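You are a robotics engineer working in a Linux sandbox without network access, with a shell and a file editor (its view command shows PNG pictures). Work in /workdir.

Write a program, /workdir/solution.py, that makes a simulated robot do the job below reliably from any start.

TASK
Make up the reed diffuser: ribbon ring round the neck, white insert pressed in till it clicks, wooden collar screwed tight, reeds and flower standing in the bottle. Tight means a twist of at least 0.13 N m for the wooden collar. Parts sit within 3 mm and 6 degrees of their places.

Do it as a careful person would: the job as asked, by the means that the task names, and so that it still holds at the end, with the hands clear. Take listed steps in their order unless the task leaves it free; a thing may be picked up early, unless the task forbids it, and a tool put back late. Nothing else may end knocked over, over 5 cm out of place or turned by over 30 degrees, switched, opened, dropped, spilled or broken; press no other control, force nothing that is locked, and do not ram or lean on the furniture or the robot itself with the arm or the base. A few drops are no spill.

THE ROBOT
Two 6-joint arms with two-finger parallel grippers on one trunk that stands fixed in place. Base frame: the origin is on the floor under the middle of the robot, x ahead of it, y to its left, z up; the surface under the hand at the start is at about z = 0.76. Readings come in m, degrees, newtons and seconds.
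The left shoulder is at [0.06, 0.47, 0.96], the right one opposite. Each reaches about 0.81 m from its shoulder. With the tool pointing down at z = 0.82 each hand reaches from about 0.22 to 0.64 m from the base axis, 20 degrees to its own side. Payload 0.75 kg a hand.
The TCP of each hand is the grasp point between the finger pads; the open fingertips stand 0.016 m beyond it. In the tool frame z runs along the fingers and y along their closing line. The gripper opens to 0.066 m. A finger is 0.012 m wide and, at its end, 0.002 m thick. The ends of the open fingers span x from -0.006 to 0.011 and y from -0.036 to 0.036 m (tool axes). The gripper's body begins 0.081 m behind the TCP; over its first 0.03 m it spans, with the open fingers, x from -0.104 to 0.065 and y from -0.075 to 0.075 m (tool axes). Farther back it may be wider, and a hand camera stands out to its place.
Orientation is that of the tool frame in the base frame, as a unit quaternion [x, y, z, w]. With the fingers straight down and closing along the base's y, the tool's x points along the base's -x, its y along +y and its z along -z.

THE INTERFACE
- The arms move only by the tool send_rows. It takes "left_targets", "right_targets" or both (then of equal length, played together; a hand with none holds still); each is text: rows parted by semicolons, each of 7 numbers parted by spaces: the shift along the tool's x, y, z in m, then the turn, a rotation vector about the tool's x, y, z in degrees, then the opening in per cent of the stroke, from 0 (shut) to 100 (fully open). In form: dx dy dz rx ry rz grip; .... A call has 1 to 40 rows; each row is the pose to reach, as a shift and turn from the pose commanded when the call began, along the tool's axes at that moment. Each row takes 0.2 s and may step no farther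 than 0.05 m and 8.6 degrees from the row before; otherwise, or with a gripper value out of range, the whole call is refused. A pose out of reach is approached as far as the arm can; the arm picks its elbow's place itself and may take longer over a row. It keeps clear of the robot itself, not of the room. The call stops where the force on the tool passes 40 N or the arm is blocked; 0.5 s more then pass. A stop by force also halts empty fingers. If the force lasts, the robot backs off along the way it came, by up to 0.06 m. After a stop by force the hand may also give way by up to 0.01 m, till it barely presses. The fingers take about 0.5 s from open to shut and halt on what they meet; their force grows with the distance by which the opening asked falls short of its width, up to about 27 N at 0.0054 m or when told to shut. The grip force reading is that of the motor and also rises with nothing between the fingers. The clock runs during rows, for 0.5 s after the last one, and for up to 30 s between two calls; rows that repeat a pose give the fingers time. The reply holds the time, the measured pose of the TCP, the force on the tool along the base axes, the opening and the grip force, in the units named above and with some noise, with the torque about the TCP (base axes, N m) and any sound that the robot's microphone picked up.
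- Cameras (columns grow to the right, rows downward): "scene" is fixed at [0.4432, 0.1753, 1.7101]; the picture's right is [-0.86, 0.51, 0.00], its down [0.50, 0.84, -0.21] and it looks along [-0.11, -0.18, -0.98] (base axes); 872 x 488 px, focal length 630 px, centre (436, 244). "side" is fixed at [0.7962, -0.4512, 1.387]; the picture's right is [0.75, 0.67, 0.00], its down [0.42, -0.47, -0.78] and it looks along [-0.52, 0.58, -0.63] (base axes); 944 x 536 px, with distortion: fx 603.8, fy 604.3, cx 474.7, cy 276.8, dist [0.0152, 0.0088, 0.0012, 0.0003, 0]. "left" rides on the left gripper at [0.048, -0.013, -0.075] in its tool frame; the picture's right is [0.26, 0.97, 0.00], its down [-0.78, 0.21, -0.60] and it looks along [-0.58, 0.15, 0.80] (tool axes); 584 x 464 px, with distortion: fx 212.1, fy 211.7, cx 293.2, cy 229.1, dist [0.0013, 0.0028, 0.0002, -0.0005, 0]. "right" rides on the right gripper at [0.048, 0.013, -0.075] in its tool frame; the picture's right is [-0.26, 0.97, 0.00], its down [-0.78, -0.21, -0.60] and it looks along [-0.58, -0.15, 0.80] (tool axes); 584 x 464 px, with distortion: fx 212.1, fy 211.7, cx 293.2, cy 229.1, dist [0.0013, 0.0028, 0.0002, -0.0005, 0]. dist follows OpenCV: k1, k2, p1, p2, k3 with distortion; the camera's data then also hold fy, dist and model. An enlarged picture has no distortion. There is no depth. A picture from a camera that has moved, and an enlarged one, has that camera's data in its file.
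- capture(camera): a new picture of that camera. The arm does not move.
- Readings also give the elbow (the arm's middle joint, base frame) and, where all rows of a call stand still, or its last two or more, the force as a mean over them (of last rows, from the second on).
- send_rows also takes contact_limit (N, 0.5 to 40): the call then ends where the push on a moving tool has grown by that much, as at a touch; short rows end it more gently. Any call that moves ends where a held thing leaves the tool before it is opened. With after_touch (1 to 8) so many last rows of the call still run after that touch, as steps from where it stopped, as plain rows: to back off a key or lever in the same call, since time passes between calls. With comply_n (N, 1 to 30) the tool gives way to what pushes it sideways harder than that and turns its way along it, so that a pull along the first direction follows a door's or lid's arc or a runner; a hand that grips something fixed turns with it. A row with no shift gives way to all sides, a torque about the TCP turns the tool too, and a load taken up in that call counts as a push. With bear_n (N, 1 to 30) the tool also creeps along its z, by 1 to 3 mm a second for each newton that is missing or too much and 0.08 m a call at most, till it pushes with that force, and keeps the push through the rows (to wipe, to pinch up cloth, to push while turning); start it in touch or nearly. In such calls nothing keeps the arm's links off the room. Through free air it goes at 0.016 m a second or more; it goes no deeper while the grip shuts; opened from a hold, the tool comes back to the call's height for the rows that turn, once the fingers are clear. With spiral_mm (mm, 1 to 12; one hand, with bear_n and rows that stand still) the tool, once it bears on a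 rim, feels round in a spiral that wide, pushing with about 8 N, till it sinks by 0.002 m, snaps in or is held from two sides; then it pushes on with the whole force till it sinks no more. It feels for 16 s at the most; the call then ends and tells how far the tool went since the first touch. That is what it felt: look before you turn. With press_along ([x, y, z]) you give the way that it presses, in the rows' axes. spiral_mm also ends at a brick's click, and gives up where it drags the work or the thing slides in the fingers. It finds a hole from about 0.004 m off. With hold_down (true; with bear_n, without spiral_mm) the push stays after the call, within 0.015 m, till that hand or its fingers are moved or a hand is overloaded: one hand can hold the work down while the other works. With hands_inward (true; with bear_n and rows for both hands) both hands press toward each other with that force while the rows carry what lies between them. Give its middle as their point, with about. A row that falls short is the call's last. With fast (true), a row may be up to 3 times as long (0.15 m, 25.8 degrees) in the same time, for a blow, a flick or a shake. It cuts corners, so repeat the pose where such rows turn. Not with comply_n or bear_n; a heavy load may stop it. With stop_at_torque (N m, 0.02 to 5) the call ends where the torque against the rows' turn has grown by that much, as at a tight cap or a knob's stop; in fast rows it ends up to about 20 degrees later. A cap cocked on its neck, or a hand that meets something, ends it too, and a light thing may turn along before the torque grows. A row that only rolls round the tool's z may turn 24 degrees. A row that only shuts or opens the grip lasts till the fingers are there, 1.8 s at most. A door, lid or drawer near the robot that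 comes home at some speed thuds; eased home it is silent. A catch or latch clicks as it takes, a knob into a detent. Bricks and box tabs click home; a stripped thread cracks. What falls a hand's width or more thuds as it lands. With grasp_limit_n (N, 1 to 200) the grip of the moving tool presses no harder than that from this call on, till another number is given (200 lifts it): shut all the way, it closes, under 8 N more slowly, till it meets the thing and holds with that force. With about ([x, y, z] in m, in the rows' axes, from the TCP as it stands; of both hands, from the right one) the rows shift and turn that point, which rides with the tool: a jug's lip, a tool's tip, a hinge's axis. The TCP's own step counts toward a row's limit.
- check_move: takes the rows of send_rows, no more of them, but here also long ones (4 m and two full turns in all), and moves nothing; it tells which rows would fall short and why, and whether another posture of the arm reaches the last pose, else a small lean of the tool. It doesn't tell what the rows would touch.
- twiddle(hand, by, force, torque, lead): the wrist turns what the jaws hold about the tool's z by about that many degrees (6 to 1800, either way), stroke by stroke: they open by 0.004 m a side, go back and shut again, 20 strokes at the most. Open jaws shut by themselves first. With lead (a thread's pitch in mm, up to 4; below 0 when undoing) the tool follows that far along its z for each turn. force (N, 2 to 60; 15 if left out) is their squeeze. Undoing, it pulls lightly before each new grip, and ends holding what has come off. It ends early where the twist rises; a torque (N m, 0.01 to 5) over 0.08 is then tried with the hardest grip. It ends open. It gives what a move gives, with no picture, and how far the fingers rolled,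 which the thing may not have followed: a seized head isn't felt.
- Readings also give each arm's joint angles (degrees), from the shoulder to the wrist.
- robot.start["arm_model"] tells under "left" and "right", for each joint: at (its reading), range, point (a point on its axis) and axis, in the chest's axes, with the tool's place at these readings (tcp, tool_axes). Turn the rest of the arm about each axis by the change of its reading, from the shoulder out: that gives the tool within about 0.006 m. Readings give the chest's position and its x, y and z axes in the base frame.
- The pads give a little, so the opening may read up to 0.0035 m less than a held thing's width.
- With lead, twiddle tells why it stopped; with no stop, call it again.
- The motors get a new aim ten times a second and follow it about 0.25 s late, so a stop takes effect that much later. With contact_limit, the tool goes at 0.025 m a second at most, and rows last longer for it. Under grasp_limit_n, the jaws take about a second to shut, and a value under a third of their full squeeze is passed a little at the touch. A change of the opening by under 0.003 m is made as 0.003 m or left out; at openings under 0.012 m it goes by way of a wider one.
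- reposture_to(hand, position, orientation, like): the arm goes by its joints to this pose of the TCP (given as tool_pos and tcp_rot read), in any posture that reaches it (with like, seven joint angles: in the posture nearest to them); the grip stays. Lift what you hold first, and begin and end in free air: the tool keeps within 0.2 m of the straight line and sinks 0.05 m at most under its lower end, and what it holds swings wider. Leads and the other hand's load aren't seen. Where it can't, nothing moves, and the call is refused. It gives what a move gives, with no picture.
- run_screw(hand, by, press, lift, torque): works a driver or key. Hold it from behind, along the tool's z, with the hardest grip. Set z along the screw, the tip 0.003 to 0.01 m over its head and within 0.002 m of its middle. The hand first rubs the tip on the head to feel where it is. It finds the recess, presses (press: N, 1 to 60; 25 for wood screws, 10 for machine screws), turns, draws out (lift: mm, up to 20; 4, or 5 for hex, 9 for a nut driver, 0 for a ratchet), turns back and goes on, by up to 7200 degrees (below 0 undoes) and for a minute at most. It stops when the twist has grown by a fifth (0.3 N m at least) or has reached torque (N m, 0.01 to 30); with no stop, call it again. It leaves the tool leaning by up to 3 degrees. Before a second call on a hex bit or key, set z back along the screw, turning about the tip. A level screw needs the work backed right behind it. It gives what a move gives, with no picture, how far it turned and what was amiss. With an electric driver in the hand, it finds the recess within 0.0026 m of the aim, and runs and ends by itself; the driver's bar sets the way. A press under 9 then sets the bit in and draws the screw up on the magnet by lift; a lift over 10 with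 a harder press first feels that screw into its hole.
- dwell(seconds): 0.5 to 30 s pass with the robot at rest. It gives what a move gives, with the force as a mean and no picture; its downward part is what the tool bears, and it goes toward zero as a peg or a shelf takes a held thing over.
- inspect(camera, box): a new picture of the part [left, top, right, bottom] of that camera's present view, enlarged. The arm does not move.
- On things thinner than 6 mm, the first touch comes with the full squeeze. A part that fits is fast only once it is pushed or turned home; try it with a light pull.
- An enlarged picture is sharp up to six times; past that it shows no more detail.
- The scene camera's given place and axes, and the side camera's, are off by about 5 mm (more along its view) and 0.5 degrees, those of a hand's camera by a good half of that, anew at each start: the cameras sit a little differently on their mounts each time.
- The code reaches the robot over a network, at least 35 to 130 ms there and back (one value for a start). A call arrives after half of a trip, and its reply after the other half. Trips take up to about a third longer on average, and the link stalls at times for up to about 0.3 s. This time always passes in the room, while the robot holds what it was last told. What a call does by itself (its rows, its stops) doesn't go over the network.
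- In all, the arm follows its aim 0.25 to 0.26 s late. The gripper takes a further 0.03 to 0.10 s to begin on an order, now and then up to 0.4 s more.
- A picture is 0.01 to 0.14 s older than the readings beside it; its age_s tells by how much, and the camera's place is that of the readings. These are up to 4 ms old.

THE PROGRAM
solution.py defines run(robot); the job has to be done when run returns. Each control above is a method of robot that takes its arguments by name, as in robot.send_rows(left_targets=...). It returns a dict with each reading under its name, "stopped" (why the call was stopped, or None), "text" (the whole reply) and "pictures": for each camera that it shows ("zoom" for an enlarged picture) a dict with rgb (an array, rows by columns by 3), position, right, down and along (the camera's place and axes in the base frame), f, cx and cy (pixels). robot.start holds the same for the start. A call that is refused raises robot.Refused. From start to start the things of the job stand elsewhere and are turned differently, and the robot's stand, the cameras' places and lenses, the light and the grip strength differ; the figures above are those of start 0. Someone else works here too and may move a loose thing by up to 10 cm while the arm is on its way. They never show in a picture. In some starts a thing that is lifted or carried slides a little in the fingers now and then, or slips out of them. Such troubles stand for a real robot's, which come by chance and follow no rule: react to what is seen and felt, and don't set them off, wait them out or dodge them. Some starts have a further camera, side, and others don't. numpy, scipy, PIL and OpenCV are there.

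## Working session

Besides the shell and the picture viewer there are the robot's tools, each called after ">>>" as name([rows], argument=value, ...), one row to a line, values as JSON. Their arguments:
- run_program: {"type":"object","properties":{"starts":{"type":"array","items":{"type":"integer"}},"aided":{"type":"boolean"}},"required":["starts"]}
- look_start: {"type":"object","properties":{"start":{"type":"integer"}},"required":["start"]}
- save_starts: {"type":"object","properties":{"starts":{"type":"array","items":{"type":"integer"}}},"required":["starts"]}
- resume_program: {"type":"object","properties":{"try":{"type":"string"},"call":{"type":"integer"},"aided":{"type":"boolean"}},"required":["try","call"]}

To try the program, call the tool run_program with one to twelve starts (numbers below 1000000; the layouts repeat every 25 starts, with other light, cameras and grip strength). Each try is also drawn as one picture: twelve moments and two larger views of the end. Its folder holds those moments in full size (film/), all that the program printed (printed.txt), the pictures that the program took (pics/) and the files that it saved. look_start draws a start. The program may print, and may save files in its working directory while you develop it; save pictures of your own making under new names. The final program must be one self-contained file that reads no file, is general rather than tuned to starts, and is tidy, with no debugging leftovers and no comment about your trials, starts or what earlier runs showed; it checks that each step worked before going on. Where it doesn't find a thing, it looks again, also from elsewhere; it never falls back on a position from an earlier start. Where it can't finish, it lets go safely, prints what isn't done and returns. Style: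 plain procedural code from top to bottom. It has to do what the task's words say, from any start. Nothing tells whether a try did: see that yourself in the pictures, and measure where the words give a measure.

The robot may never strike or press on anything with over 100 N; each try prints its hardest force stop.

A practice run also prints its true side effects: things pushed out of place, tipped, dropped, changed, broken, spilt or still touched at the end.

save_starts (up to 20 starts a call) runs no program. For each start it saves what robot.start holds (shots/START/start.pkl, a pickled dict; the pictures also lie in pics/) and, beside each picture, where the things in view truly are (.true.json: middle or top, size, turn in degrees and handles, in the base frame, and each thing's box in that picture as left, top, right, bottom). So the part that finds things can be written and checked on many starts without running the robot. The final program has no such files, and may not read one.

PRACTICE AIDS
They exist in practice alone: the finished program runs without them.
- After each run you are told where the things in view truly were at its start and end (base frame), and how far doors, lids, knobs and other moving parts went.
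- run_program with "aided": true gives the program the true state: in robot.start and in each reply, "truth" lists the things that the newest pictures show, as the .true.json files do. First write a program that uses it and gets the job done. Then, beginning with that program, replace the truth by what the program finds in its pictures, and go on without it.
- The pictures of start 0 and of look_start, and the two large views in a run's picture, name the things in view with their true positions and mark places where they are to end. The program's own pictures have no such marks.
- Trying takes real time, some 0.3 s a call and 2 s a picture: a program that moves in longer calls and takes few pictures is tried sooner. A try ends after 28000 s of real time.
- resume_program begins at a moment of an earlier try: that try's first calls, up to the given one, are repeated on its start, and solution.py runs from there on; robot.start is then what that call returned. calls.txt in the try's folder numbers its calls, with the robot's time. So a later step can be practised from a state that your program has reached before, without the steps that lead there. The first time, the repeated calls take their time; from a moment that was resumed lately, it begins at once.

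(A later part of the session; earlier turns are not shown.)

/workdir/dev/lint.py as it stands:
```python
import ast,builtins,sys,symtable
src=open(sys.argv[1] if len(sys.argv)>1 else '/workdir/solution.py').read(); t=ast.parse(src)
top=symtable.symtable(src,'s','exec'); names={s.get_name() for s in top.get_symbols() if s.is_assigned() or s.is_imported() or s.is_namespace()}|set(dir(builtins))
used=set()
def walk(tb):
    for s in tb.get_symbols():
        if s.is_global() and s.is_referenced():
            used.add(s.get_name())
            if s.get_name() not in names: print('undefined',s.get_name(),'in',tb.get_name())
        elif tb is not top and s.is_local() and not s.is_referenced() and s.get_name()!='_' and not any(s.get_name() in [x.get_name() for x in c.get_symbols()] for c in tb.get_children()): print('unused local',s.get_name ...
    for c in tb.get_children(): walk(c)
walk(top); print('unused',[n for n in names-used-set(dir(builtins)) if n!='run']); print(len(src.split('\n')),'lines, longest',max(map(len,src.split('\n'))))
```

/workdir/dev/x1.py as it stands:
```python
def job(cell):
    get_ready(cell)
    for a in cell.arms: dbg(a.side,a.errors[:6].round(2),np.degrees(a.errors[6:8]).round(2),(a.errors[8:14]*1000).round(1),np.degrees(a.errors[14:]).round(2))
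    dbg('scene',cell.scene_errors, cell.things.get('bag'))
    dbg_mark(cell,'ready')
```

>>> run_program(starts=[21,23,48,46], aided=true)

```text
start 21: the program ran to its end; ended at 382 s after 310 calls; force stops 0; side effects: none; picture: runs/086_start21/film.png
truly, at the start (base frame, m): diffuser bottle middle [0.413, -0.155, 0.819], turned 150.0 degrees; ribbon ring middle [0.481, 0.021, 0.764], turned -65.0 degrees; reed middle [0.341, 0.033, 0.859], turned -94.0 degrees; reed middle [0.336, -0.042, 0.859], turned -94.0 degrees; reed middle [0.392, 0.03, 0.859], turned -94.0 degrees; wood flower middle [0.417, 0.096, 0.771], turned 168.0 degrees; neck insert middle [0.366, 0.138, 0.766], turned 11.0 degrees; wooden collar middle [0.259, 0.024, 0.772], turned 166.0 degrees; reed block middle [0.364, -0.006, 0.777], turned -94.0 degrees; fern gift bow middle [0.653, 0.241, 0.986], turned -88.0 degrees; 35 dollar hang tag middle [0.345, 0.337, 0.76], turned 180.0 degrees; 25 dollar hang tag middle [0.288, 0.337, 0.76], turned 177.0 degrees; 50 dollar hang tag middle [0.402, 0.337, 0.76], turned -177.0 degrees; fern gift bag front handle middle [0.671, 0.245, 1.003], turned -88.0 degrees; clear cap middle [0.7, 0.209, 0.934], turned -85.0 degrees; fern gift bag back handle middle [0.717, 0.25, 1.009], turned -90.0 degrees
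truly, at the end (base frame, m): diffuser bottle middle [0.388, -0.193, 0.819], turned 151.0 degrees; ribbon ring middle [0.385, -0.194, 0.856], turned -65.0 degrees; reed middle [0.341, 0.033, 0.859], turned -94.0 degrees; reed middle [0.336, -0.042, 0.859], turned -94.0 degrees; reed middle [0.392, 0.03, 0.859], turned -94.0 degrees; wood flower middle [0.417, 0.096, 0.771], turned 168.0 degrees; neck insert middle [0.388, -0.193, 0.874], turned -92.0 degrees; wooden collar middle [0.259, 0.024, 0.772], turned 166.0 degrees; 35 dollar hang tag middle [0.345, 0.337, 0.76], turned 180.0 degrees; 25 dollar hang tag middle [0.288, 0.337, 0.76], turned 177.0 degrees; 50 dollar hang tag middle [0.402, 0.337, 0.76], turned -177.0 degrees; fern gift bow middle [0.653, 0.241, 0.986], turned -88.0 degrees; tape backing middle [0.574, -0.386, 0.76], its own corners [[0.61, -0.366, 0.76], [0.536, -0.37, 0.76], [0.538, -0.406, 0.76], [0.613, -0.402, 0.76]], 100% lying open; fern gift bag front handle middle [0.671, 0.245, 1.003], turned -88.0 degrees

start 23: the program ran to its end; ended at 348 s after 286 calls; force stops 0; side effects: none; picture: runs/086_start23/film.png
truly, at the start (base frame, m): diffuser bottle middle [0.352, 0.031, 0.819], turned 89.0 degrees; ribbon ring middle [0.357, -0.247, 0.764], turned -74.0 degrees; reed middle [0.33, -0.068, 0.859], turned -83.0 degrees; reed middle [0.339, -0.143, 0.859], turned -83.0 degrees; reed middle [0.381, -0.062, 0.859], turned -83.0 degrees; wood flower middle [0.479, -0.094, 0.771], turned 47.0 degrees; neck insert middle [0.496, 0.067, 0.766], turned 9.0 degrees; wooden collar middle [0.45, -0.219, 0.772], turned -23.0 degrees; reed block middle [0.36, -0.102, 0.777], turned -83.0 degrees; 25 dollar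 hang tag middle [0.338, 0.187, 0.76], turned 177.0 degrees; 35 dollar hang tag middle [0.395, 0.187, 0.76], turned 180.0 degrees; 50 dollar hang tag middle [0.452, 0.187, 0.76], turned -177.0 degrees
truly, at the end (base frame, m): diffuser bottle middle [0.352, 0.031, 0.819], turned 88.0 degrees; ribbon ring middle [0.351, 0.028, 0.856], turned -32.0 degrees; reed middle [0.33, -0.068, 0.859], turned -83.0 degrees; reed middle [0.339, -0.143, 0.859], turned -83.0 degrees; reed middle [0.381, -0.062, 0.859], turned -83.0 degrees; wood flower middle [0.479, -0.094, 0.771], turned 47.0 degrees; neck insert middle [0.352, 0.031, 0.874], turned -4.0 degrees; wooden collar middle [0.45, -0.219, 0.772], turned -23.0 degrees
Trouble: the insert doesn't go into the bore.

start 48: the program ran to its end; ended at 252 s after 199 calls; force stops 0; side effects: none; picture: runs/086_start48/film.png
truly, at the start (base frame, m): diffuser bottle middle [0.352, 0.031, 0.819], turned 89.0 degrees; ribbon ring middle [0.357, -0.247, 0.764], turned -74.0 degrees; reed middle [0.33, -0.068, 0.859], turned -83.0 degrees; reed middle [0.339, -0.143, 0.859], turned -83.0 degrees; reed middle [0.381, -0.062, 0.859], turned -83.0 degrees; wood flower middle [0.479, -0.094, 0.771], turned 47.0 degrees; neck insert middle [0.496, 0.067, 0.766], turned 9.0 degrees; wooden collar middle [0.45, -0.219, 0.772], turned -23.0 degrees; reed block middle [0.36, -0.102, 0.777], turned -83.0 degrees; 25 dollar hang tag middle [0.338, 0.187, 0.76], turned 177.0 degrees; 35 dollar hang tag middle [0.395, 0.187, 0.76], turned 180.0 degrees; 50 dollar hang tag middle [0.452, 0.187, 0.76], turned -177.0 degrees; fern gift bow middle [0.703, 0.091, 0.986], turned -88.0 degrees
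truly, at the end (base frame, m): diffuser bottle middle [0.352, 0.032, 0.819], turned 86.0 degrees; ribbon ring middle [0.35, 0.03, 0.856], turned -38.0 degrees; reed middle [0.33, -0.068, 0.859], turned -83.0 degrees; reed middle [0.339, -0.143, 0.859], turned -83.0 degrees; reed middle [0.381, -0.062, 0.859], turned -83.0 degrees; wood flower middle [0.479, -0.094, 0.771], turned 47.0 degrees; neck insert middle [0.352, 0.032, 0.874], turned -4.0 degrees; wooden collar middle [0.45, -0.219, 0.772], turned -23.0 degrees

start 46: the program ran to its end; ended at 493 s after 389 calls; force stops 0; side effects: none; picture: runs/086_start46/film.png
truly, at the start (base frame, m): diffuser bottle middle [0.413, -0.155, 0.819], turned 150.0 degrees; ribbon ring middle [0.481, 0.021, 0.764], turned -65.0 degrees; reed middle [0.341, 0.033, 0.859], turned -94.0 degrees; reed middle [0.336, -0.042, 0.859], turned -94.0 degrees; reed middle [0.392, 0.03, 0.859], turned -94.0 degrees; wood flower middle [0.417, 0.096, 0.771], turned 168.0 degrees; neck insert middle [0.366, 0.138, 0.766], turned 11.0 degrees; wooden collar middle [0.259, 0.023, 0.772], turned 166.0 degrees; reed block middle [0.364, -0.006, 0.777], turned -94.0 degrees; 35 dollar hang tag middle [0.345, 0.337, 0.76], turned 180.0 degrees; 25 dollar hang tag middle [0.288, 0.337, 0.76], turned 177.0 degrees; 50 dollar hang tag middle [0.403, 0.337, 0.76], turned -177.0 degrees; fern gift bow middle [0.653, 0.241, 0.986], turned -88.0 degrees; fern gift bag front handle middle [0.671, 0.245, 1.003], turned -88.0 degrees; clear cap middle [0.7, 0.209, 0.934], turned -86.0 degrees; packed bath pouf middle [0.646, 0.267, 0.815], turned -86.0 degrees
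truly, at the end (base frame, m): diffuser bottle middle [0.367, -0.198, 0.819], turned 152.0 degrees; ribbon ring middle [0.365, -0.199, 0.856], turned -51.0 degrees; reed middle [0.341, 0.033, 0.859], turned -94.0 degrees; reed middle [0.336, -0.042, 0.859], turned -94.0 degrees; reed middle [0.392, 0.03, 0.859], turned -94.0 degrees; wood flower middle [0.417, 0.096, 0.771], turned 168.0 degrees; neck insert middle [0.367, -0.198, 0.874], turned 28.0 degrees; wooden collar middle [0.259, 0.023, 0.772], turned 166.0 degrees; 35 dollar hang tag middle [0.345, 0.337, 0.76], turned 180.0 degrees; 25 dollar hang tag middle [0.288, 0.337, 0.76], turned 177.0 degrees; 50 dollar hang tag middle [0.403, 0.337, 0.76], turned -177.0 degrees; fern gift bow middle [0.653, 0.241, 0.986], turned -88.0 degrees; fern gift bag front handle middle [0.671, 0.245, 1.003], turned -88.0 degrees; tape backing middle [0.574, -0.386, 0.76], its own corners [[0.61, -0.366, 0.76], [0.536, -0.37, 0.76], [0.538, -0.406, 0.76], [0.613, -0.402, 0.76]], 100% lying open
Trouble: no hand can bring the ring to the bottle.
Trouble: the hand missed the ring.
Trouble: the right hand was stopped in row 5 (right hand): the held thing left the tool; the commanded pose is now the measured one.
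```

```bash
cd /workdir; for s in 21 46; do echo == $s; grep -v "^ *cmp\|^ *look" runs/086_start$s/out.txt | awk '/STEP the ring/,/STEP the insert/' | cut -c1-170 | head -90; done
```

```text
== 21
 117.6 c79 STEP the ring
 117.6 c79 place 0.48
 117.6 c79    travel right 0 2 [ -7. -29. 108.   0.  79.  -8.] [0.054 0.221]
 120.7 c81 take ring left [ 40.  56.  56.  18.  52. 135.] 20 1.29
 135.2 c82    travel left 0 2 [ 40.  50.  56.  18.  52. 135.] [0.221 0.024]
 139.4 c84    seen ring [-0.2 -0.4] 0.8
 139.4 c84    line_up [ 2.1 -3.6 -0. ] [-0.5 -0.2  0.3]
 141.3 c85    line_up [-2.8  4.2 -0. ] [ 0.6  0.2 -0.4]
 142.8 c86    line_up [-1.2  0.6 -0. ] [-0.1  0.1  0. ]
 144.8 c89    seen ring [0.1 0.1] 0.87
 144.8 c89    line_up [ 1.8 -0.1 -0. ] [-0.1 -0.   0.2]
 146.1 c90    line_up [-0.3 -0.1 -0. ] [ 0.1  0.4 -0.1]
 149.7 c94    at grasp [-2.2297  3.0498 -2.4228] 3.5
 151.1 c95    line_up [ 3.4 -5.6 -0. ] [-0.7 -0.1 -0.3]
 152.8 c96    line_up [-1.3  2.4 -0. ] [0.7 0.2 0.2]
 154.0 c97    line_up [ 0.3  0.  -0. ] [ 0.  -0.   0.6]
 158.9 c102    at grasp [ 0.5672 -0.8065 -0.7945] -0.9
 161.3 c103    opening 0.0043
 161.3 c103    lift [ 6.  9.  9.  7.  4. -2. -3.  1.  6.  5.]
 162.9 c105    swung ring 0.91 [ 1.1 -4.8 -3.2] [-2.7  2.5]
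 162.9 c105    travel left 23 3 [ 47.  25. 109.  34.  34.  95.] [0.026 0.024]
 167.1 c106    line_up [ 3.5 -7.  -0. ] [-0.4 -0.4 -0. ]
 168.9 c107    line_up [-5.6  6.9 -0. ] [ 0.6  0.7 -0.1]
 170.4 c108    line_up [-0.1  0.2 -0. ] [-0.3 -0.2 -0.1]
 176.4 c115    seen ring [-1.8  0.8] 0.89
 176.4 c115 take ring right [ 72.  65.  36. -11.  72.  58.] 10 1.2
 177.4 c116    travel left 0 2 [-10. -29. 108.   7.  81. -13.] [0.027 0.221]
 181.0 c117    travel right 6 3 [ 72.  60.  36. -11.  72.  58.] [0.221 0.014]
 186.8 c119    seen ring [-2.9  0.1] 0.93
 186.8 c119    line_up [-0.6  0.2 -0. ] [ 0.2  0.1 -0.3]
 188.8 c122    seen ring [0.5 0. ] 0.93
 188.8 c122    line_up [-0.5  1.1 -0. ] [-0.   0.  -0.3]
 191.7 c125    at grasp [ 0.9429 -0.8805 -0.3206] 0.7
 194.1 c126    opening 0.0381
 194.1 c126    lift [   15.    -4. -1000. -1000.    14.    13.    14.    15.     3.    16.]
 196.1 c128    swung ring 0.87 [ 1.9 -0.3 -1.8] [-1.8 -4.2]
 196.1 c128    travel right 19 3 [ 41.   6. 106.  -2.  50.  -5.] [0.014 0.046]
 201.3 c130    seen bottle [ 0.1 -0.2] 0.74
 201.3 c131    bottle 0.84
 201.3 c131    CMP bottle [-4.8 -0.6 -0.2] 0.4 0
 201.3 c132    swung ring 0.79 [ 0.1  0.  -0.1] [-3.8 -3.5]
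 201.3 c132    line_up [ 3.   2.2 -0. ] [ 0.4 -0.8 -0.3]
 203.7 c133    line_up [-2.   0.2 -0. ] [ 0.   0.4 -0.4]
 207.5 c137    bottle 0.78
 207.5 c137    CMP bottle [-4.6 -0.5 -0.5] 0.5 0
 207.5 c138    swung ring 0.78 [ 0.1  0.1 -0. ] [-3.  -2.6]
 207.5 c138    line_up [-0.7  0.5 -0. ] [-0.2  0.3  0.2]
 211.2 c142    bottle 0.83
 211.2 c142    CMP bottle [-4.2 -0.3 -0.5] 0.3 0
 211.2 c142    line_up [-0.4  0.3 -0. ] [-0.4  0.2  0. ]
 212.3 c143    line_up [-0.6 -0.1 -0. ] [-0.2  0.2 -0.2]
 214.0 c146    swung ring 0.66 [-0.2 -0.8 -0.1] [0.9 0.7]
 214.0 c146    entered [-0.  -1.2 -5.6] 5.4
 221.1 c153    seen bottle [-0.7 -0.3] 0.73
 221.1 c154    on neck ring 0.65 [ 0.5  0.5 -0.9] [0.5 0.3]
 221.1 c154    TRUE ring [ 0.3876 -0.1935  0.8515] yaw -60.0 tilt 0
 221.1 c154 MARK s3
 221.1 c154 STEP the insert
== 46
 127.8 c85 STEP the ring
 127.8 c85 place 0.6
 127.8 c85    travel right 0 2 [ -7. -29. 108.   0.  79.  -8.] [0.053 0.221]
 131.0 c87 take ring left [ 40.  56.  55.  18.  52. 134.] 20 1.3
 141.0 c88    travel left 0 2 [ 40.  50.  55.  18.  52. 134.] [0.221 0.025]
 145.2 c90    seen ring [-0.7 -0.2] 0.89
 145.2 c90    line_up [ 0.3 -2.  -0. ] [-0.6 -0.1  0.3]
 147.3 c93    seen ring [-0.2  0.1] 0.91
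 147.3 c93    line_up [-0.1 -1.2 -0. ] [-0.4  0.   0.1]
 148.7 c94    line_up [-1.6 -0.2 -0. ] [ 0.2  0.  -0.5]
 149.8 c95    line_up [ 0.3 -1.3 -0. ] [ 0.  -0.3 -0.5]
 151.0 c96    line_up [-0.5 -0.1 -0. ] [ 0.3 -0.2 -0.4]
 154.7 c100    at grasp [-1.0239 -0.4503  0.5929] -0.2
 157.3 c101    opening 0.0061
 157.3 c101    lift [ 7. 10. 10.  8.  3. -1. -2.  2.  7.  6.]
 158.9 c103    swung ring 0.88 [ 1.1 -3.5 -0.4] [-2.9  2.4]
 158.9 c103    travel left 7 4 [ 45.  29. 101.  31.  49.  68.] [0.024 0.025]
 163.9 c104    line_up [ 2.4 -3.1 -0. ] [-0.1 -0.1 -0.2]
 171.4 c113    borne 0.34 -0.93 1.4
 174.9 c117    seen ring [-1.1  2. ] 0.9
 174.9 c117 TROUBLE no hand can bring the ring to the bottle
 174.9 c118    TRUE ring [0.2887 0.1187 0.7595] yaw -116.0 tilt 0
 174.9 c118    TRUE insert [0.366  0.138  0.7595] yaw 11.0 tilt 0
 174.9 c118    TRUE collar [0.259 0.023 0.76 ] yaw 166.0 tilt 0
 174.9 c118    TRUE bottle [ 0.368 -0.196  0.76 ] yaw 150.0 tilt 0
 174.9 c118    TRUE flower [0.417, 0.096, 0.771] yaw 168.0 tilt 86
 174.9 c118    TRUE reeds [([0.341, 0.033, 0.859], 1), ([0.336, -0.042, 0.859], 1), ([0.392, 0.03, 0.859], 1)]
 174.9 c118 MARK t1
 178.9 c121    travel left 0 2 [-10. -29. 108.   7.  81. -13.] [0.02  0.221]
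 182.0 c124    survey bottle [ 0.3649 -0.1956  0.76  ] 
 182.0 c125    survey ring [0.2862 0.1205 0.76  ] 
 182.0 c126    survey insert [0.3635 0.1399 0.76  ] 
 182.0 c127    survey collar [0.2556 0.0251 0.76  ] 
 182.0 c128    survey block [ 0.3613 -0.0044  0.76  ] [1, 2, 3]
 182.0 c129    survey flower [0.4028 0.2117 0.7621] 
 182.0 c129 place 0.6
 182.0 c130 take ring left [ 41.  35. 102.  44.  52.  55.] 30 1.24
 204.5 c131    travel left 0 2 [ 41.  27. 102.  44.  52.  55.] [0.221 0.038]
 207.9 c133    seen ring [-0.2 -0.3] 0.82
 207.9 c133    line_up [ 3.3 -5.9 -0. ] [-0.2  0.1  0.3]
 209.9 c134    line_up [-4.   4.5 -0. ] [ 0.5 -0.  -0.2]
 211.5 c135    line_up [-1.6  1.6 -0. ] [-0.2  0.3 -0.2]
 214.2 c139    seen ring [-0.   0.1] 0.87
 214.2 c139    line_up [ 0.8 -0.4 -0. ] [-0.5  0.2 -0.3]
 217.2 c142    at grasp [-0.8345  0.1009  0.2058] -0.5
 219.5 c143    opening 0.0058
 219.5 c143    lift [37. 34. 34. 35. 37. 38. 27. 26. 28. 36.]
 221.1 c145    swung ring 0.96 [-2.4 -2.4 -1.8] [-4.   3.3]
 221.1 c145    travel left 14 4 [ 44.  57.  51.  13.  41. 155.] [0.036 0.021]
 227.7 c146    line_up [ 3.8 -2.  -0. ] [-0.  -0.1  0.3]
 229.6 c147    line_up [-3.4  2.1 -0. ] [0.  0.5 0.1]
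 236.8 c155    seen ring [ 1.3 -1. ] 0.78
 236.8 c155 take ring right [ 39.  63.  41.  17.  67. -73.] 20 1.5
 238.2 c156    travel left 0 2 [-10. -29. 108.   7.  81. -13.] [0.029 0.221]
 242.9 c157    travel right 0 2 [ 39.  58.  41.  17.  67. -73.] [0.221 0.05 ]
 247.2 c159    seen ring [-0.1 -2.2] 0.93
 247.2 c159    line_up [ 2.2  2.5 -0. ] [0.4 0.2 0.1]
 248.6 c160    line_up [-1.6 -2.9 -0. ] [-0.8  0.8  0.6]
 249.8 c161    line_up [ 0.2  0.2 -0. ] [0.3 0.3 0.3]
 251.6 c164    seen ring [-0.1 -0.5] 0.89
 251.6 c164    line_up [ 0.9  0.9 -0. ] [ 0.5  0.1 -0.2]
 253.0 c165    line_up [ 0.1 -1.8 -0. ] [ 0.2 -0.   0.1]
 254.2 c166    line_up [-0.6 -1.7 -0. ] [0.2 0.1 0. ]
 255.5 c167    line_up [-1.1  0.2 -0. ] [0.6 0.5 0.1]
 259.9 c172    at grasp [ 0.9138 -0.9612 -0.9629] -1.2
 261.9 c173    opening 0.0477
 261.9 c173 TROUBLE the hand missed the ring
 261.9 c174    TRUE ring [ 0.5108 -0.0376  0.7605] yaw -37.0 tilt 0
 261.9 c174    TRUE insert [0.366  0.138  0.7595] yaw 11.0 tilt 0
 261.9 c174    TRUE collar [0.259 0.023 0.76 ] yaw 166.0 tilt 0
 261.9 c174    TRUE bottle [ 0.368 -0.196  0.76 ] yaw 150.0 tilt 0
 261.9 c174    TRUE flower [0.417, 0.096, 0.771] yaw 168.0 tilt 86
 261.9 c174    TRUE reeds [([0.341, 0.033, 0.859], 1), ([0.336, -0.042, 0.859], 1), ([0.392, 0.03, 0.859], 1)]
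 261.9 c174 MARK t2
 266.4 c177    travel right 0 2 [ -7. -29. 108.   0.  79.  -8.] [0.103 0.221]
 270.4 c180    survey bottle [ 0.3649 -0.1956  0.76  ] 
 270.4 c181    survey ring [ 0.5086 -0.0361  0.76  ] 
 270.4 c182    survey insert [0.3635 0.1399 0.76  ] 
 270.4 c183    survey collar [0.2556 0.0251 0.76  ] 
 270.4 c184    survey block [ 0.3613 -0.0044  0.76  ] [1, 2, 3]
 270.4 c185    survey flower [0.4026 0.2142 0.762 ] 
 270.4 c185 place 0.6
 270.4 c185 take ring right [45. 63. 41. -2. 65. -1.] 10 1.72
 276.5 c186    travel right 0 2 [45. 57. 41. -2. 65. -1.] [0.221 0.05 ]
 280.9 c188    seen ring [-2.7 -1.9] 0.93
 280.9 c188    line_up [-1.9 -1.7 -0. ] [ 0.4 -0.4  0.1]
 283.0 c191    seen ring [0.3 0. ] 0.94
 283.0 c191    line_up [-1.5 -0.8 -0. ] [ 0.4 -0.2  0.1]
 284.4 c192    line_up [-1.6 -0.4 -0. ] [ 0.8 -0.1 -0. ]
 285.6 c193    line_up [ 0.7 -0.2 -0. ] [ 0.7 -0.8 -0.3]
```

```bash
cd /workdir; for s in 23 48; do echo == $s; grep -v "^ *cmp\|^ *look" runs/086_start$s/out.txt | awk '/STEP the ring/,/STEP the insert/' | cut -c1-170 | tail -32; done; sed -n '/^def line_up/,/^def lift_clear/p' src/p3*; cat v/t31.py
```

```text
== 23
 108.2 c62    lift [20. 25. 15.  4.  6. 19. 26. 28. 27. 24.]
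 109.8 c64    swung ring 0.95 [ 1.1 -0.3 -0.9] [-7.3 -5.2]
 109.8 c64    travel right 9 4 [60. 47. 37.  2. 89. -1.] [0.02  0.047]
 115.3 c66    seen bottle [ 1. -0.] 0.79
 115.3 c67    bottle 0.73
 115.3 c67    CMP bottle [ 0.3 -4.7 -0.2] 0.4 0
 115.3 c68    swung ring 0.78 [ 0.  -0.2  0.1] [-2.4 -3.6]
 115.3 c68    line_up [ 4.2  1.2 -0. ] [ 0.6 -0.1 -0.1]
 118.9 c69    line_up [-2.8 -1.6 -0. ] [ 0.1  0.4 -0.3]
 120.1 c70    line_up [-0.5 -1.1 -0. ] [ 0.2 -0.2 -0.1]
 124.0 c75    bottle 0.77
 124.0 c75    CMP bottle [ 0.6 -4.8  0.7] 0.2 0
 124.0 c76    swung ring 0.71 [-0.3 -0.5 -0.5] [ 0.2 -1.4]
 124.0 c76    line_up [ 0.9  1.4 -0. ] [ 0.6 -1.4 -0.2]
 126.8 c77    line_up [-2.6 -2.  -0. ] [-0.1  0.   0.2]
 128.2 c78    line_up [-0.2  0.7 -0. ] [ 0.3 -0.4  0.2]
 131.4 c83    bottle 0.83
 131.4 c83    CMP bottle [ 0.7 -4.5  1. ] 0.4 0
 131.4 c83    line_up [ 2.1  1.9 -0. ] [ 0.5 -0.9  0.2]
 132.9 c84    line_up [-1.8  0.1 -0. ] [0.  0.1 0.2]
 134.2 c85    line_up [-0.4  0.3 -0. ] [ 0.1 -0.3  0.1]
 135.0 c86    line_up [-0.   0.9 -0. ] [ 0.1 -0.4  0.1]
 136.2 c87    line_up [-0.3  0.8 -0. ] [ 0.2 -0.3  0.1]
 137.5 c88    line_up [ 0.5  0.8 -0. ] [ 0.1 -0.5  0.1]
 138.8 c89    line_up [ 0.5 -0.  -0. ] [-0.  -0.3  0.2]
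 140.6 c92    swung ring 0.63 [-0.3  0.5  0.2] [-0.1 -0.8]
 140.6 c92    entered [-0.5 -0.3 -5.2] 4.8
 146.8 c98    seen bottle [0.  0.1] 0.75
 146.8 c99    on neck ring 0.7 [ 0.  -0.2  0.1] [0.5 0.4]
 146.8 c99    TRUE ring [0.3515 0.0316 0.8515] yaw -31.0 tilt 0
 146.8 c99 MARK s3
 146.8 c99 STEP the insert
== 48
 101.2 c53    seen ring [-1.  -0.2] 0.89
 101.2 c53    line_up [-1.   1.2 -0. ] [ 0.  -0.1  0.2]
 103.5 c56    seen ring [-0.5  0.4] 0.92
 103.5 c56    line_up [-0.5  1.7 -0. ] [ 0.1 -0.  -0.2]
 105.0 c57    line_up [-1.8  0.  -0. ] [-0.3  0.3  0.1]
 106.2 c58    line_up [ 0.9  0.3 -0. ] [-0.2 -0.6  0.6]
 109.9 c62    at grasp [-0.5436  0.2141  0.9028] -0.5
 112.0 c63    opening 0.0392
 112.0 c63    lift [20. 25. 15.  5.  7. 19. 27. 28. 27. 24.]
 113.6 c65    swung ring 0.95 [ 1.1 -0.2 -0.5] [-7.2 -5.2]
 113.6 c65    travel right 8 4 [60. 49. 33.  2. 92. -1.] [0.019 0.047]
 118.6 c67    seen bottle [ 0.8 -1.1] 0.82
 118.6 c68    bottle 0.68
 118.6 c68    CMP bottle [ 2.7 -6.2  1. ] 0.6 0
 118.6 c69    swung ring 0.92 [ 0.1 -0.3 -0.1] [-2.5 -3.5]
 118.6 c69    line_up [ 2.6 -0.3 -0. ] [0.6 0.1 0.1]
 121.2 c70    line_up [-1.1 -0.6 -0. ] [ 0.8  1.3 -0.2]
 123.2 c73    bottle 0.78
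 123.2 c73    CMP bottle [ 2.5 -6.1  1.5] 0.6 0
 123.2 c74    swung ring 0.76 [-0.1 -0.  -0.2] [-1.4 -1.3]
 123.2 c74    line_up [-0.5 -0.  -0. ] [ 0.8  0.1 -0.3]
 128.1 c79    bottle 0.87
 128.1 c79    CMP bottle [ 2.4 -6.2  1.4] 0.6 0
 128.1 c79    line_up [-0.6  0.1 -0. ] [ 0.9  0.  -0.3]
 129.2 c80    line_up [ 0.4  0.1 -0. ] [ 1.1 -0.  -0.2]
 131.9 c84    swung ring 0.61 [ 0.3 -1.4 -2.1] [-0.9  0.6]
 131.9 c84    entered [ 0.3  0.6 -7.8] 7.3
 138.1 c90    seen bottle [-0.3 -0.2] 0.67
 138.1 c91    on neck ring 0.7 [-0.1 -0.1  0.7] [0.3 0.2]
 138.1 c91    TRUE ring [0.3515 0.0316 0.8515] yaw -29.0 tilt 0
 138.1 c91 MARK s3
 138.1 c91 STEP the insert
def line_up(cell, arm, point, place, axes, tolerance, skew=1.5):
    """Set the joints so that lowering the shoulder alone brings the tool to axes and its point to place."""
    goal, hover = joints_for(arm, place - axes @ point, axes), point_now(arm, point)[2]
    if range_left(goal) < -6:
        raise RuntimeError(f"the {arm.side} hand can't reach far enough")
    for attempt in range(30):
        now = exact_joints(arm)
        joints = landing(arm, now, point, place[2])
        miss = place - point_at(arm, joints, point)
        twist = np.degrees(Rotation.from_matrix(axes @ links(arm, joints)[3].T).as_rotvec())
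        askew = norm(twist * [1, 1, 0.3]) > skew * (1 + attempt / 10)
        dbg("   line_up", np.round(miss * 1000, 1), np.round(twist, 1))  #DBG
        if norm(miss) < tolerance * (1 + attempt / 30) and not askew:
            return
        if askew or norm(miss) > 0.004:
            moving = np.array([1, 0, 1, 1, 1, 1])
            after = now + (goal - joints) * moving
            if point_at(arm, after, point)[2] < hover - 0.002:
                after, moving[1] = landing(arm, after, point, hover), 1
            stroke(cell, arm, after - now, moving)
        else:
            used = np.eye(6)[[1, 3, 4]]
            slopes = point_at(arm, joints + used, point) - point_at(arm, joints, point)
            change = np.linalg.solve(slopes @ slopes.T + 1e-7 * np.eye(3), slopes @ miss) @ used
            moving = np.array([0, 0, 0, 1, 1, 0])
            stroke(cell, arm, change * moving * (0.4 + 0.6 * ramp(norm(miss), 0.001, 0.003)), moving)
    raise RuntimeError(f"the {arm.side} hand doesn't settle")


def lower(cell, arm, point, height, slack=0.0015):
    """Lower a point of the tool to a height with the shoulder alone, which keeps it on a true arc.

    The shoulder sags below its aim by the same angle all the way, until something bears the hand;
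    then it eases off. Gives by how much the point has stayed too high.
    """
    joints = exact_joints(arm)
    free = (joints - arm.aim)[1] - 1.5
    for _ in range(25):
        here = point_at(arm, joints, point)[2]
        if here < height + slack:
            break
        drop = max(0.9 * (here - height) - 0.005, min(0.7 * (here - height), 0.004), 0.0015)
        change = landing(arm, joints, point, here - drop) - joints
        shift_joints(cell, arm, change, 0.4)
        before, joints = joints, exact_joints(arm)
        sag = (joints - arm.aim)[1]
        if (joints - before)[1] > 0.6 * change[1]:
            free = max(free, sag)
        if sag < free - 1.2:
            dbg("   borne", round(free, 2), round(sag, 2), round((point_at(arm, joints, point)[2] - height) * 1000, 1))  #DBG
            shift_joints(cell, arm, RAISE * (free - sag + 0.2))
            break
    return point_at(arm, joints, point)[2] - height


def trail(arm, point):
    """How far a point of the tool is above where it is commanded."""
    return point_now(arm, point)[2] - point_at(arm, arm.aim, point)[2]


def shift_aim(cell, arm, point, rise):
    follow(cell, arm, [landing(arm, arm.aim, point, point_at(arm, arm.aim, point)[2] + rise)] * 2)


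def sink(cell, arm, point, height):
    """Lower a point of the tool by its last millimetres, pressing with a few newtons at most on what it meets."""
    free = trail(arm, point)
    while point_now(arm, point)[2] > height + 0.0004 and trail(arm, point) < free + 0.0035:
        shift_aim(cell, arm, point, -np.clip(0.5 * (point_now(arm, point)[2] - height), 0.0009, 0.0018))
        dbg("   creep", np.round((point_now(arm, point)[2] - height) * 1000, 1))  #DBG
    shift_aim(cell, arm, point, max(trail(arm, point) - free, 0) + 0.001)


def feel_down(cell, arm, point, height, step):
    """Lower a point of the tool in short steps. Gives whether it got to the height without being borne on the way."""
    free = [trail(arm, point)]
    while point_now(arm, point)[2] > height + step / 2:
        before = point_now(arm, point)[2]
        shift_aim(cell, arm, point, -step)
        dbg("   feel", np.round(1000 * np.array([point_now(arm, point)[2] - TABLE, trail(arm, point), np.median(free)]), 1), arm.force[2])  #DBG
        if trail(arm, point) > np.median(free) + 0.005 + step:
            return False
        if point_now(arm, point)[2] < before - 0.6 * step:
            free.append(trail(arm, point))
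    return True


def swivel(cell, arm, point, place, tolerance=0.002):
    """Bring a point of the tool toward a place with the waist alone, which leaves its height as it is."""
    way = unit(point_at(arm, arm.joints + np.eye(6)[0], point) - point_at(arm, arm.joints, point))
    for _ in range(4):
        miss = (place - point_now(arm, point)) @ way
        if abs(miss) < tolerance:
            break
        degrees = np.degrees(miss / norm((place - arm.shoulder)[:2]))
        follow(cell, arm, list(line(arm.aim, arm.aim + np.eye(6)[0] * degrees, 7)[1:]))


def wrist_turn(cell, arm, point, rotation, shift):
    """Turn the tool about one of its points and shift that sideways, with the waist and the wrist. Its height follows."""
    joints, used = exact_joints(arm), 0.1 * np.eye(6)[[0, 3, 4, 5]]
    moves = (point_at(arm, joints + used, point) - point_at(arm, joints, point))[:, :2]
    turns = Rotation.from_matrix(links(arm, joints + used)[3] @ links(arm, joints)[3].T).as_rotvec()
    weights = np.array([1, 1, 0.03, 0.03, 0.01])
    change = np.linalg.lstsq((np.c_[moves, turns] * weights).T, np.r_[shift[:2], rotation] * weights, rcond=None)[0] @ used
    follow(cell, arm, list(line(arm.aim, arm.aim + change, 6)[1:]))


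def advance(cell, arm, point, place, axes):
    """Bring a point of the tool straight to a place, in short steps that each make up for the last one's miss."""
    for stop in list(line(point_now(arm, point), place, 7)[1:]) + [place]:
        change = joints_for(arm, stop - axes @ point, axes) - exact_joints(arm)
        if not np.all(np.abs(change) < 15):
            raise RuntimeError(f"the {arm.side} hand can't reach far enough")
        follow(cell, arm, list(line(arm.aim, arm.aim + change, 3)[1:]))
        dbg("   advance", np.round((point_now(arm, point) - stop) * 1000, 1), np.round(Rotation.from_matrix(tool_pose(arm)[1] @ axes.T).as_rotvec(degrees=True), 1))  #DBG


def raised(arm, joints, height):
    """The posture in which the shoulder alone has lifted the TCP by a height."""
    return landing(arm, joints, 0 * Z, links(arm, joints)[2][2] + height)


def lift(cell, arm, height):
    joints = exact_joints(arm)
    shift_joints(cell, arm, raised(arm, joints, height + 0.015) - joints, 0.6)
import glob,re,numpy as np
rows=[]
for d in sorted(glob.glob('/workdir/runs/0[78][0-9]_*/out.txt')):
    if int(d.split('/')[3][:3])<74: continue
    q=None;name=None;first=True
    for l in open(d):
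        m=re.search(r'travel (\w+) \d+ \d+ \[(.*?)\]',l)
        if m: q=[float(x) for x in m.group(2).split()]; first=True
        m=re.search(r'swung (\w+) ([\d.]+) \[(.*?)\] \[(.*?)\]',l)
        if m: name=m.group(1); sw=m.group(4)
        m=re.search(r'entered \[(.*?)\] ([-\d.]+)',l)
        if m: rows.append((d.split('/')[3],name,q[2],q[1],float(m.group(2)),m.group(1),sw,first)); first=False
for name in ('ring','collar'):
    R=[r for r in rows if r[1]==name and r[7]]
    for lo,hi in ((0,32),(32,40),(40,50),(50,65),(65,150)):
        S=[r for r in R if lo<=r[2]<hi]; print(name,lo,hi,len(S),'caught',sum(r[4]<2.5 for r in S),'doubt',sum(2.5<=r[4]<4.8 for r in S))
for r in rows:
    if r[4]<2.5: print(r)
```

```bash
cd /workdir; ls runs/084_start23 | head; cat runs/084_start23/printed.txt | head -5; grep -n "held thing" runs/084_start23/calls.txt | head -3; sed -n 60,112p runs/084_start23/calls.txt | cut -c1-150
```

```text
calls.txt
film
film.png
pics
printed.txt
solution.py
Trouble: the right hand was stopped in row 1 (right hand): the held thing left the tool; the commanded pose is now the measured one.
Trouble: the ring isn't to be seen.
Trouble: the ring isn't to be seen.
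Trouble: the ring isn't to be seen.
Trouble: the ring isn't to be seen.
60 115.8 s send_rows
61 117.8 s send_rows
62 119.5 s send_rows
63 119.6 s inspect
64 124.9 s send_rows
65 125.1 s inspect
66 125.3 s inspect
67 125.6 s inspect
68 127.6 s send_rows
69 128.6 s send_rows
70 129.4 s send_rows
71 130.3 s send_rows
72 130.4 s inspect
73 130.6 s inspect
74 132.3 s send_rows
75 133.2 s send_rows
76 133.3 s inspect
77 134.3 s send_rows
78 135.1 s send_rows
79 136.3 s send_rows
80 137.7 s send_rows
81 138.9 s send_rows
82 140.0 s send_rows
83 140.8 s send_rows
84 141.9 s send_rows
85 142.7 s send_rows
86 143.6 s send_rows
87 144.4 s send_rows
88 145.2 s send_rows
89 146.5 s send_rows
90 146.6 s inspect
91 148.2 s send_rows
92 149.0 s send_rows
93 150.7 s send_rows
94 151.7 s send_rows
95 152.7 s send_rows
96 154.3 s send_rows
97 155.2 s reposture_to
98 159.2 s send_rows
99 159.3 s capture
100 159.7 s inspect
101 160.2 s inspect
102 160.5 s inspect
103 162.1 s inspect
104 164.4 s inspect
105 172.5 s send_rows
106 172.6 s capture
107 178.5 s send_rows
108 178.7 s capture
109 182.1 s send_rows
110 182.3 s capture
111 184.1 s send_rows
112 190.3 s send_rows
```

```bash
cd /workdir; ./build.sh final; python dev/lint.py | grep -E "undefined|unused \["; wc solution.py; rm -rf old/src_087; cp -r src old/src_087; cp solution.py old/final_087.py
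```

```text
unused []
  2662  16797 131925 solution.py
```

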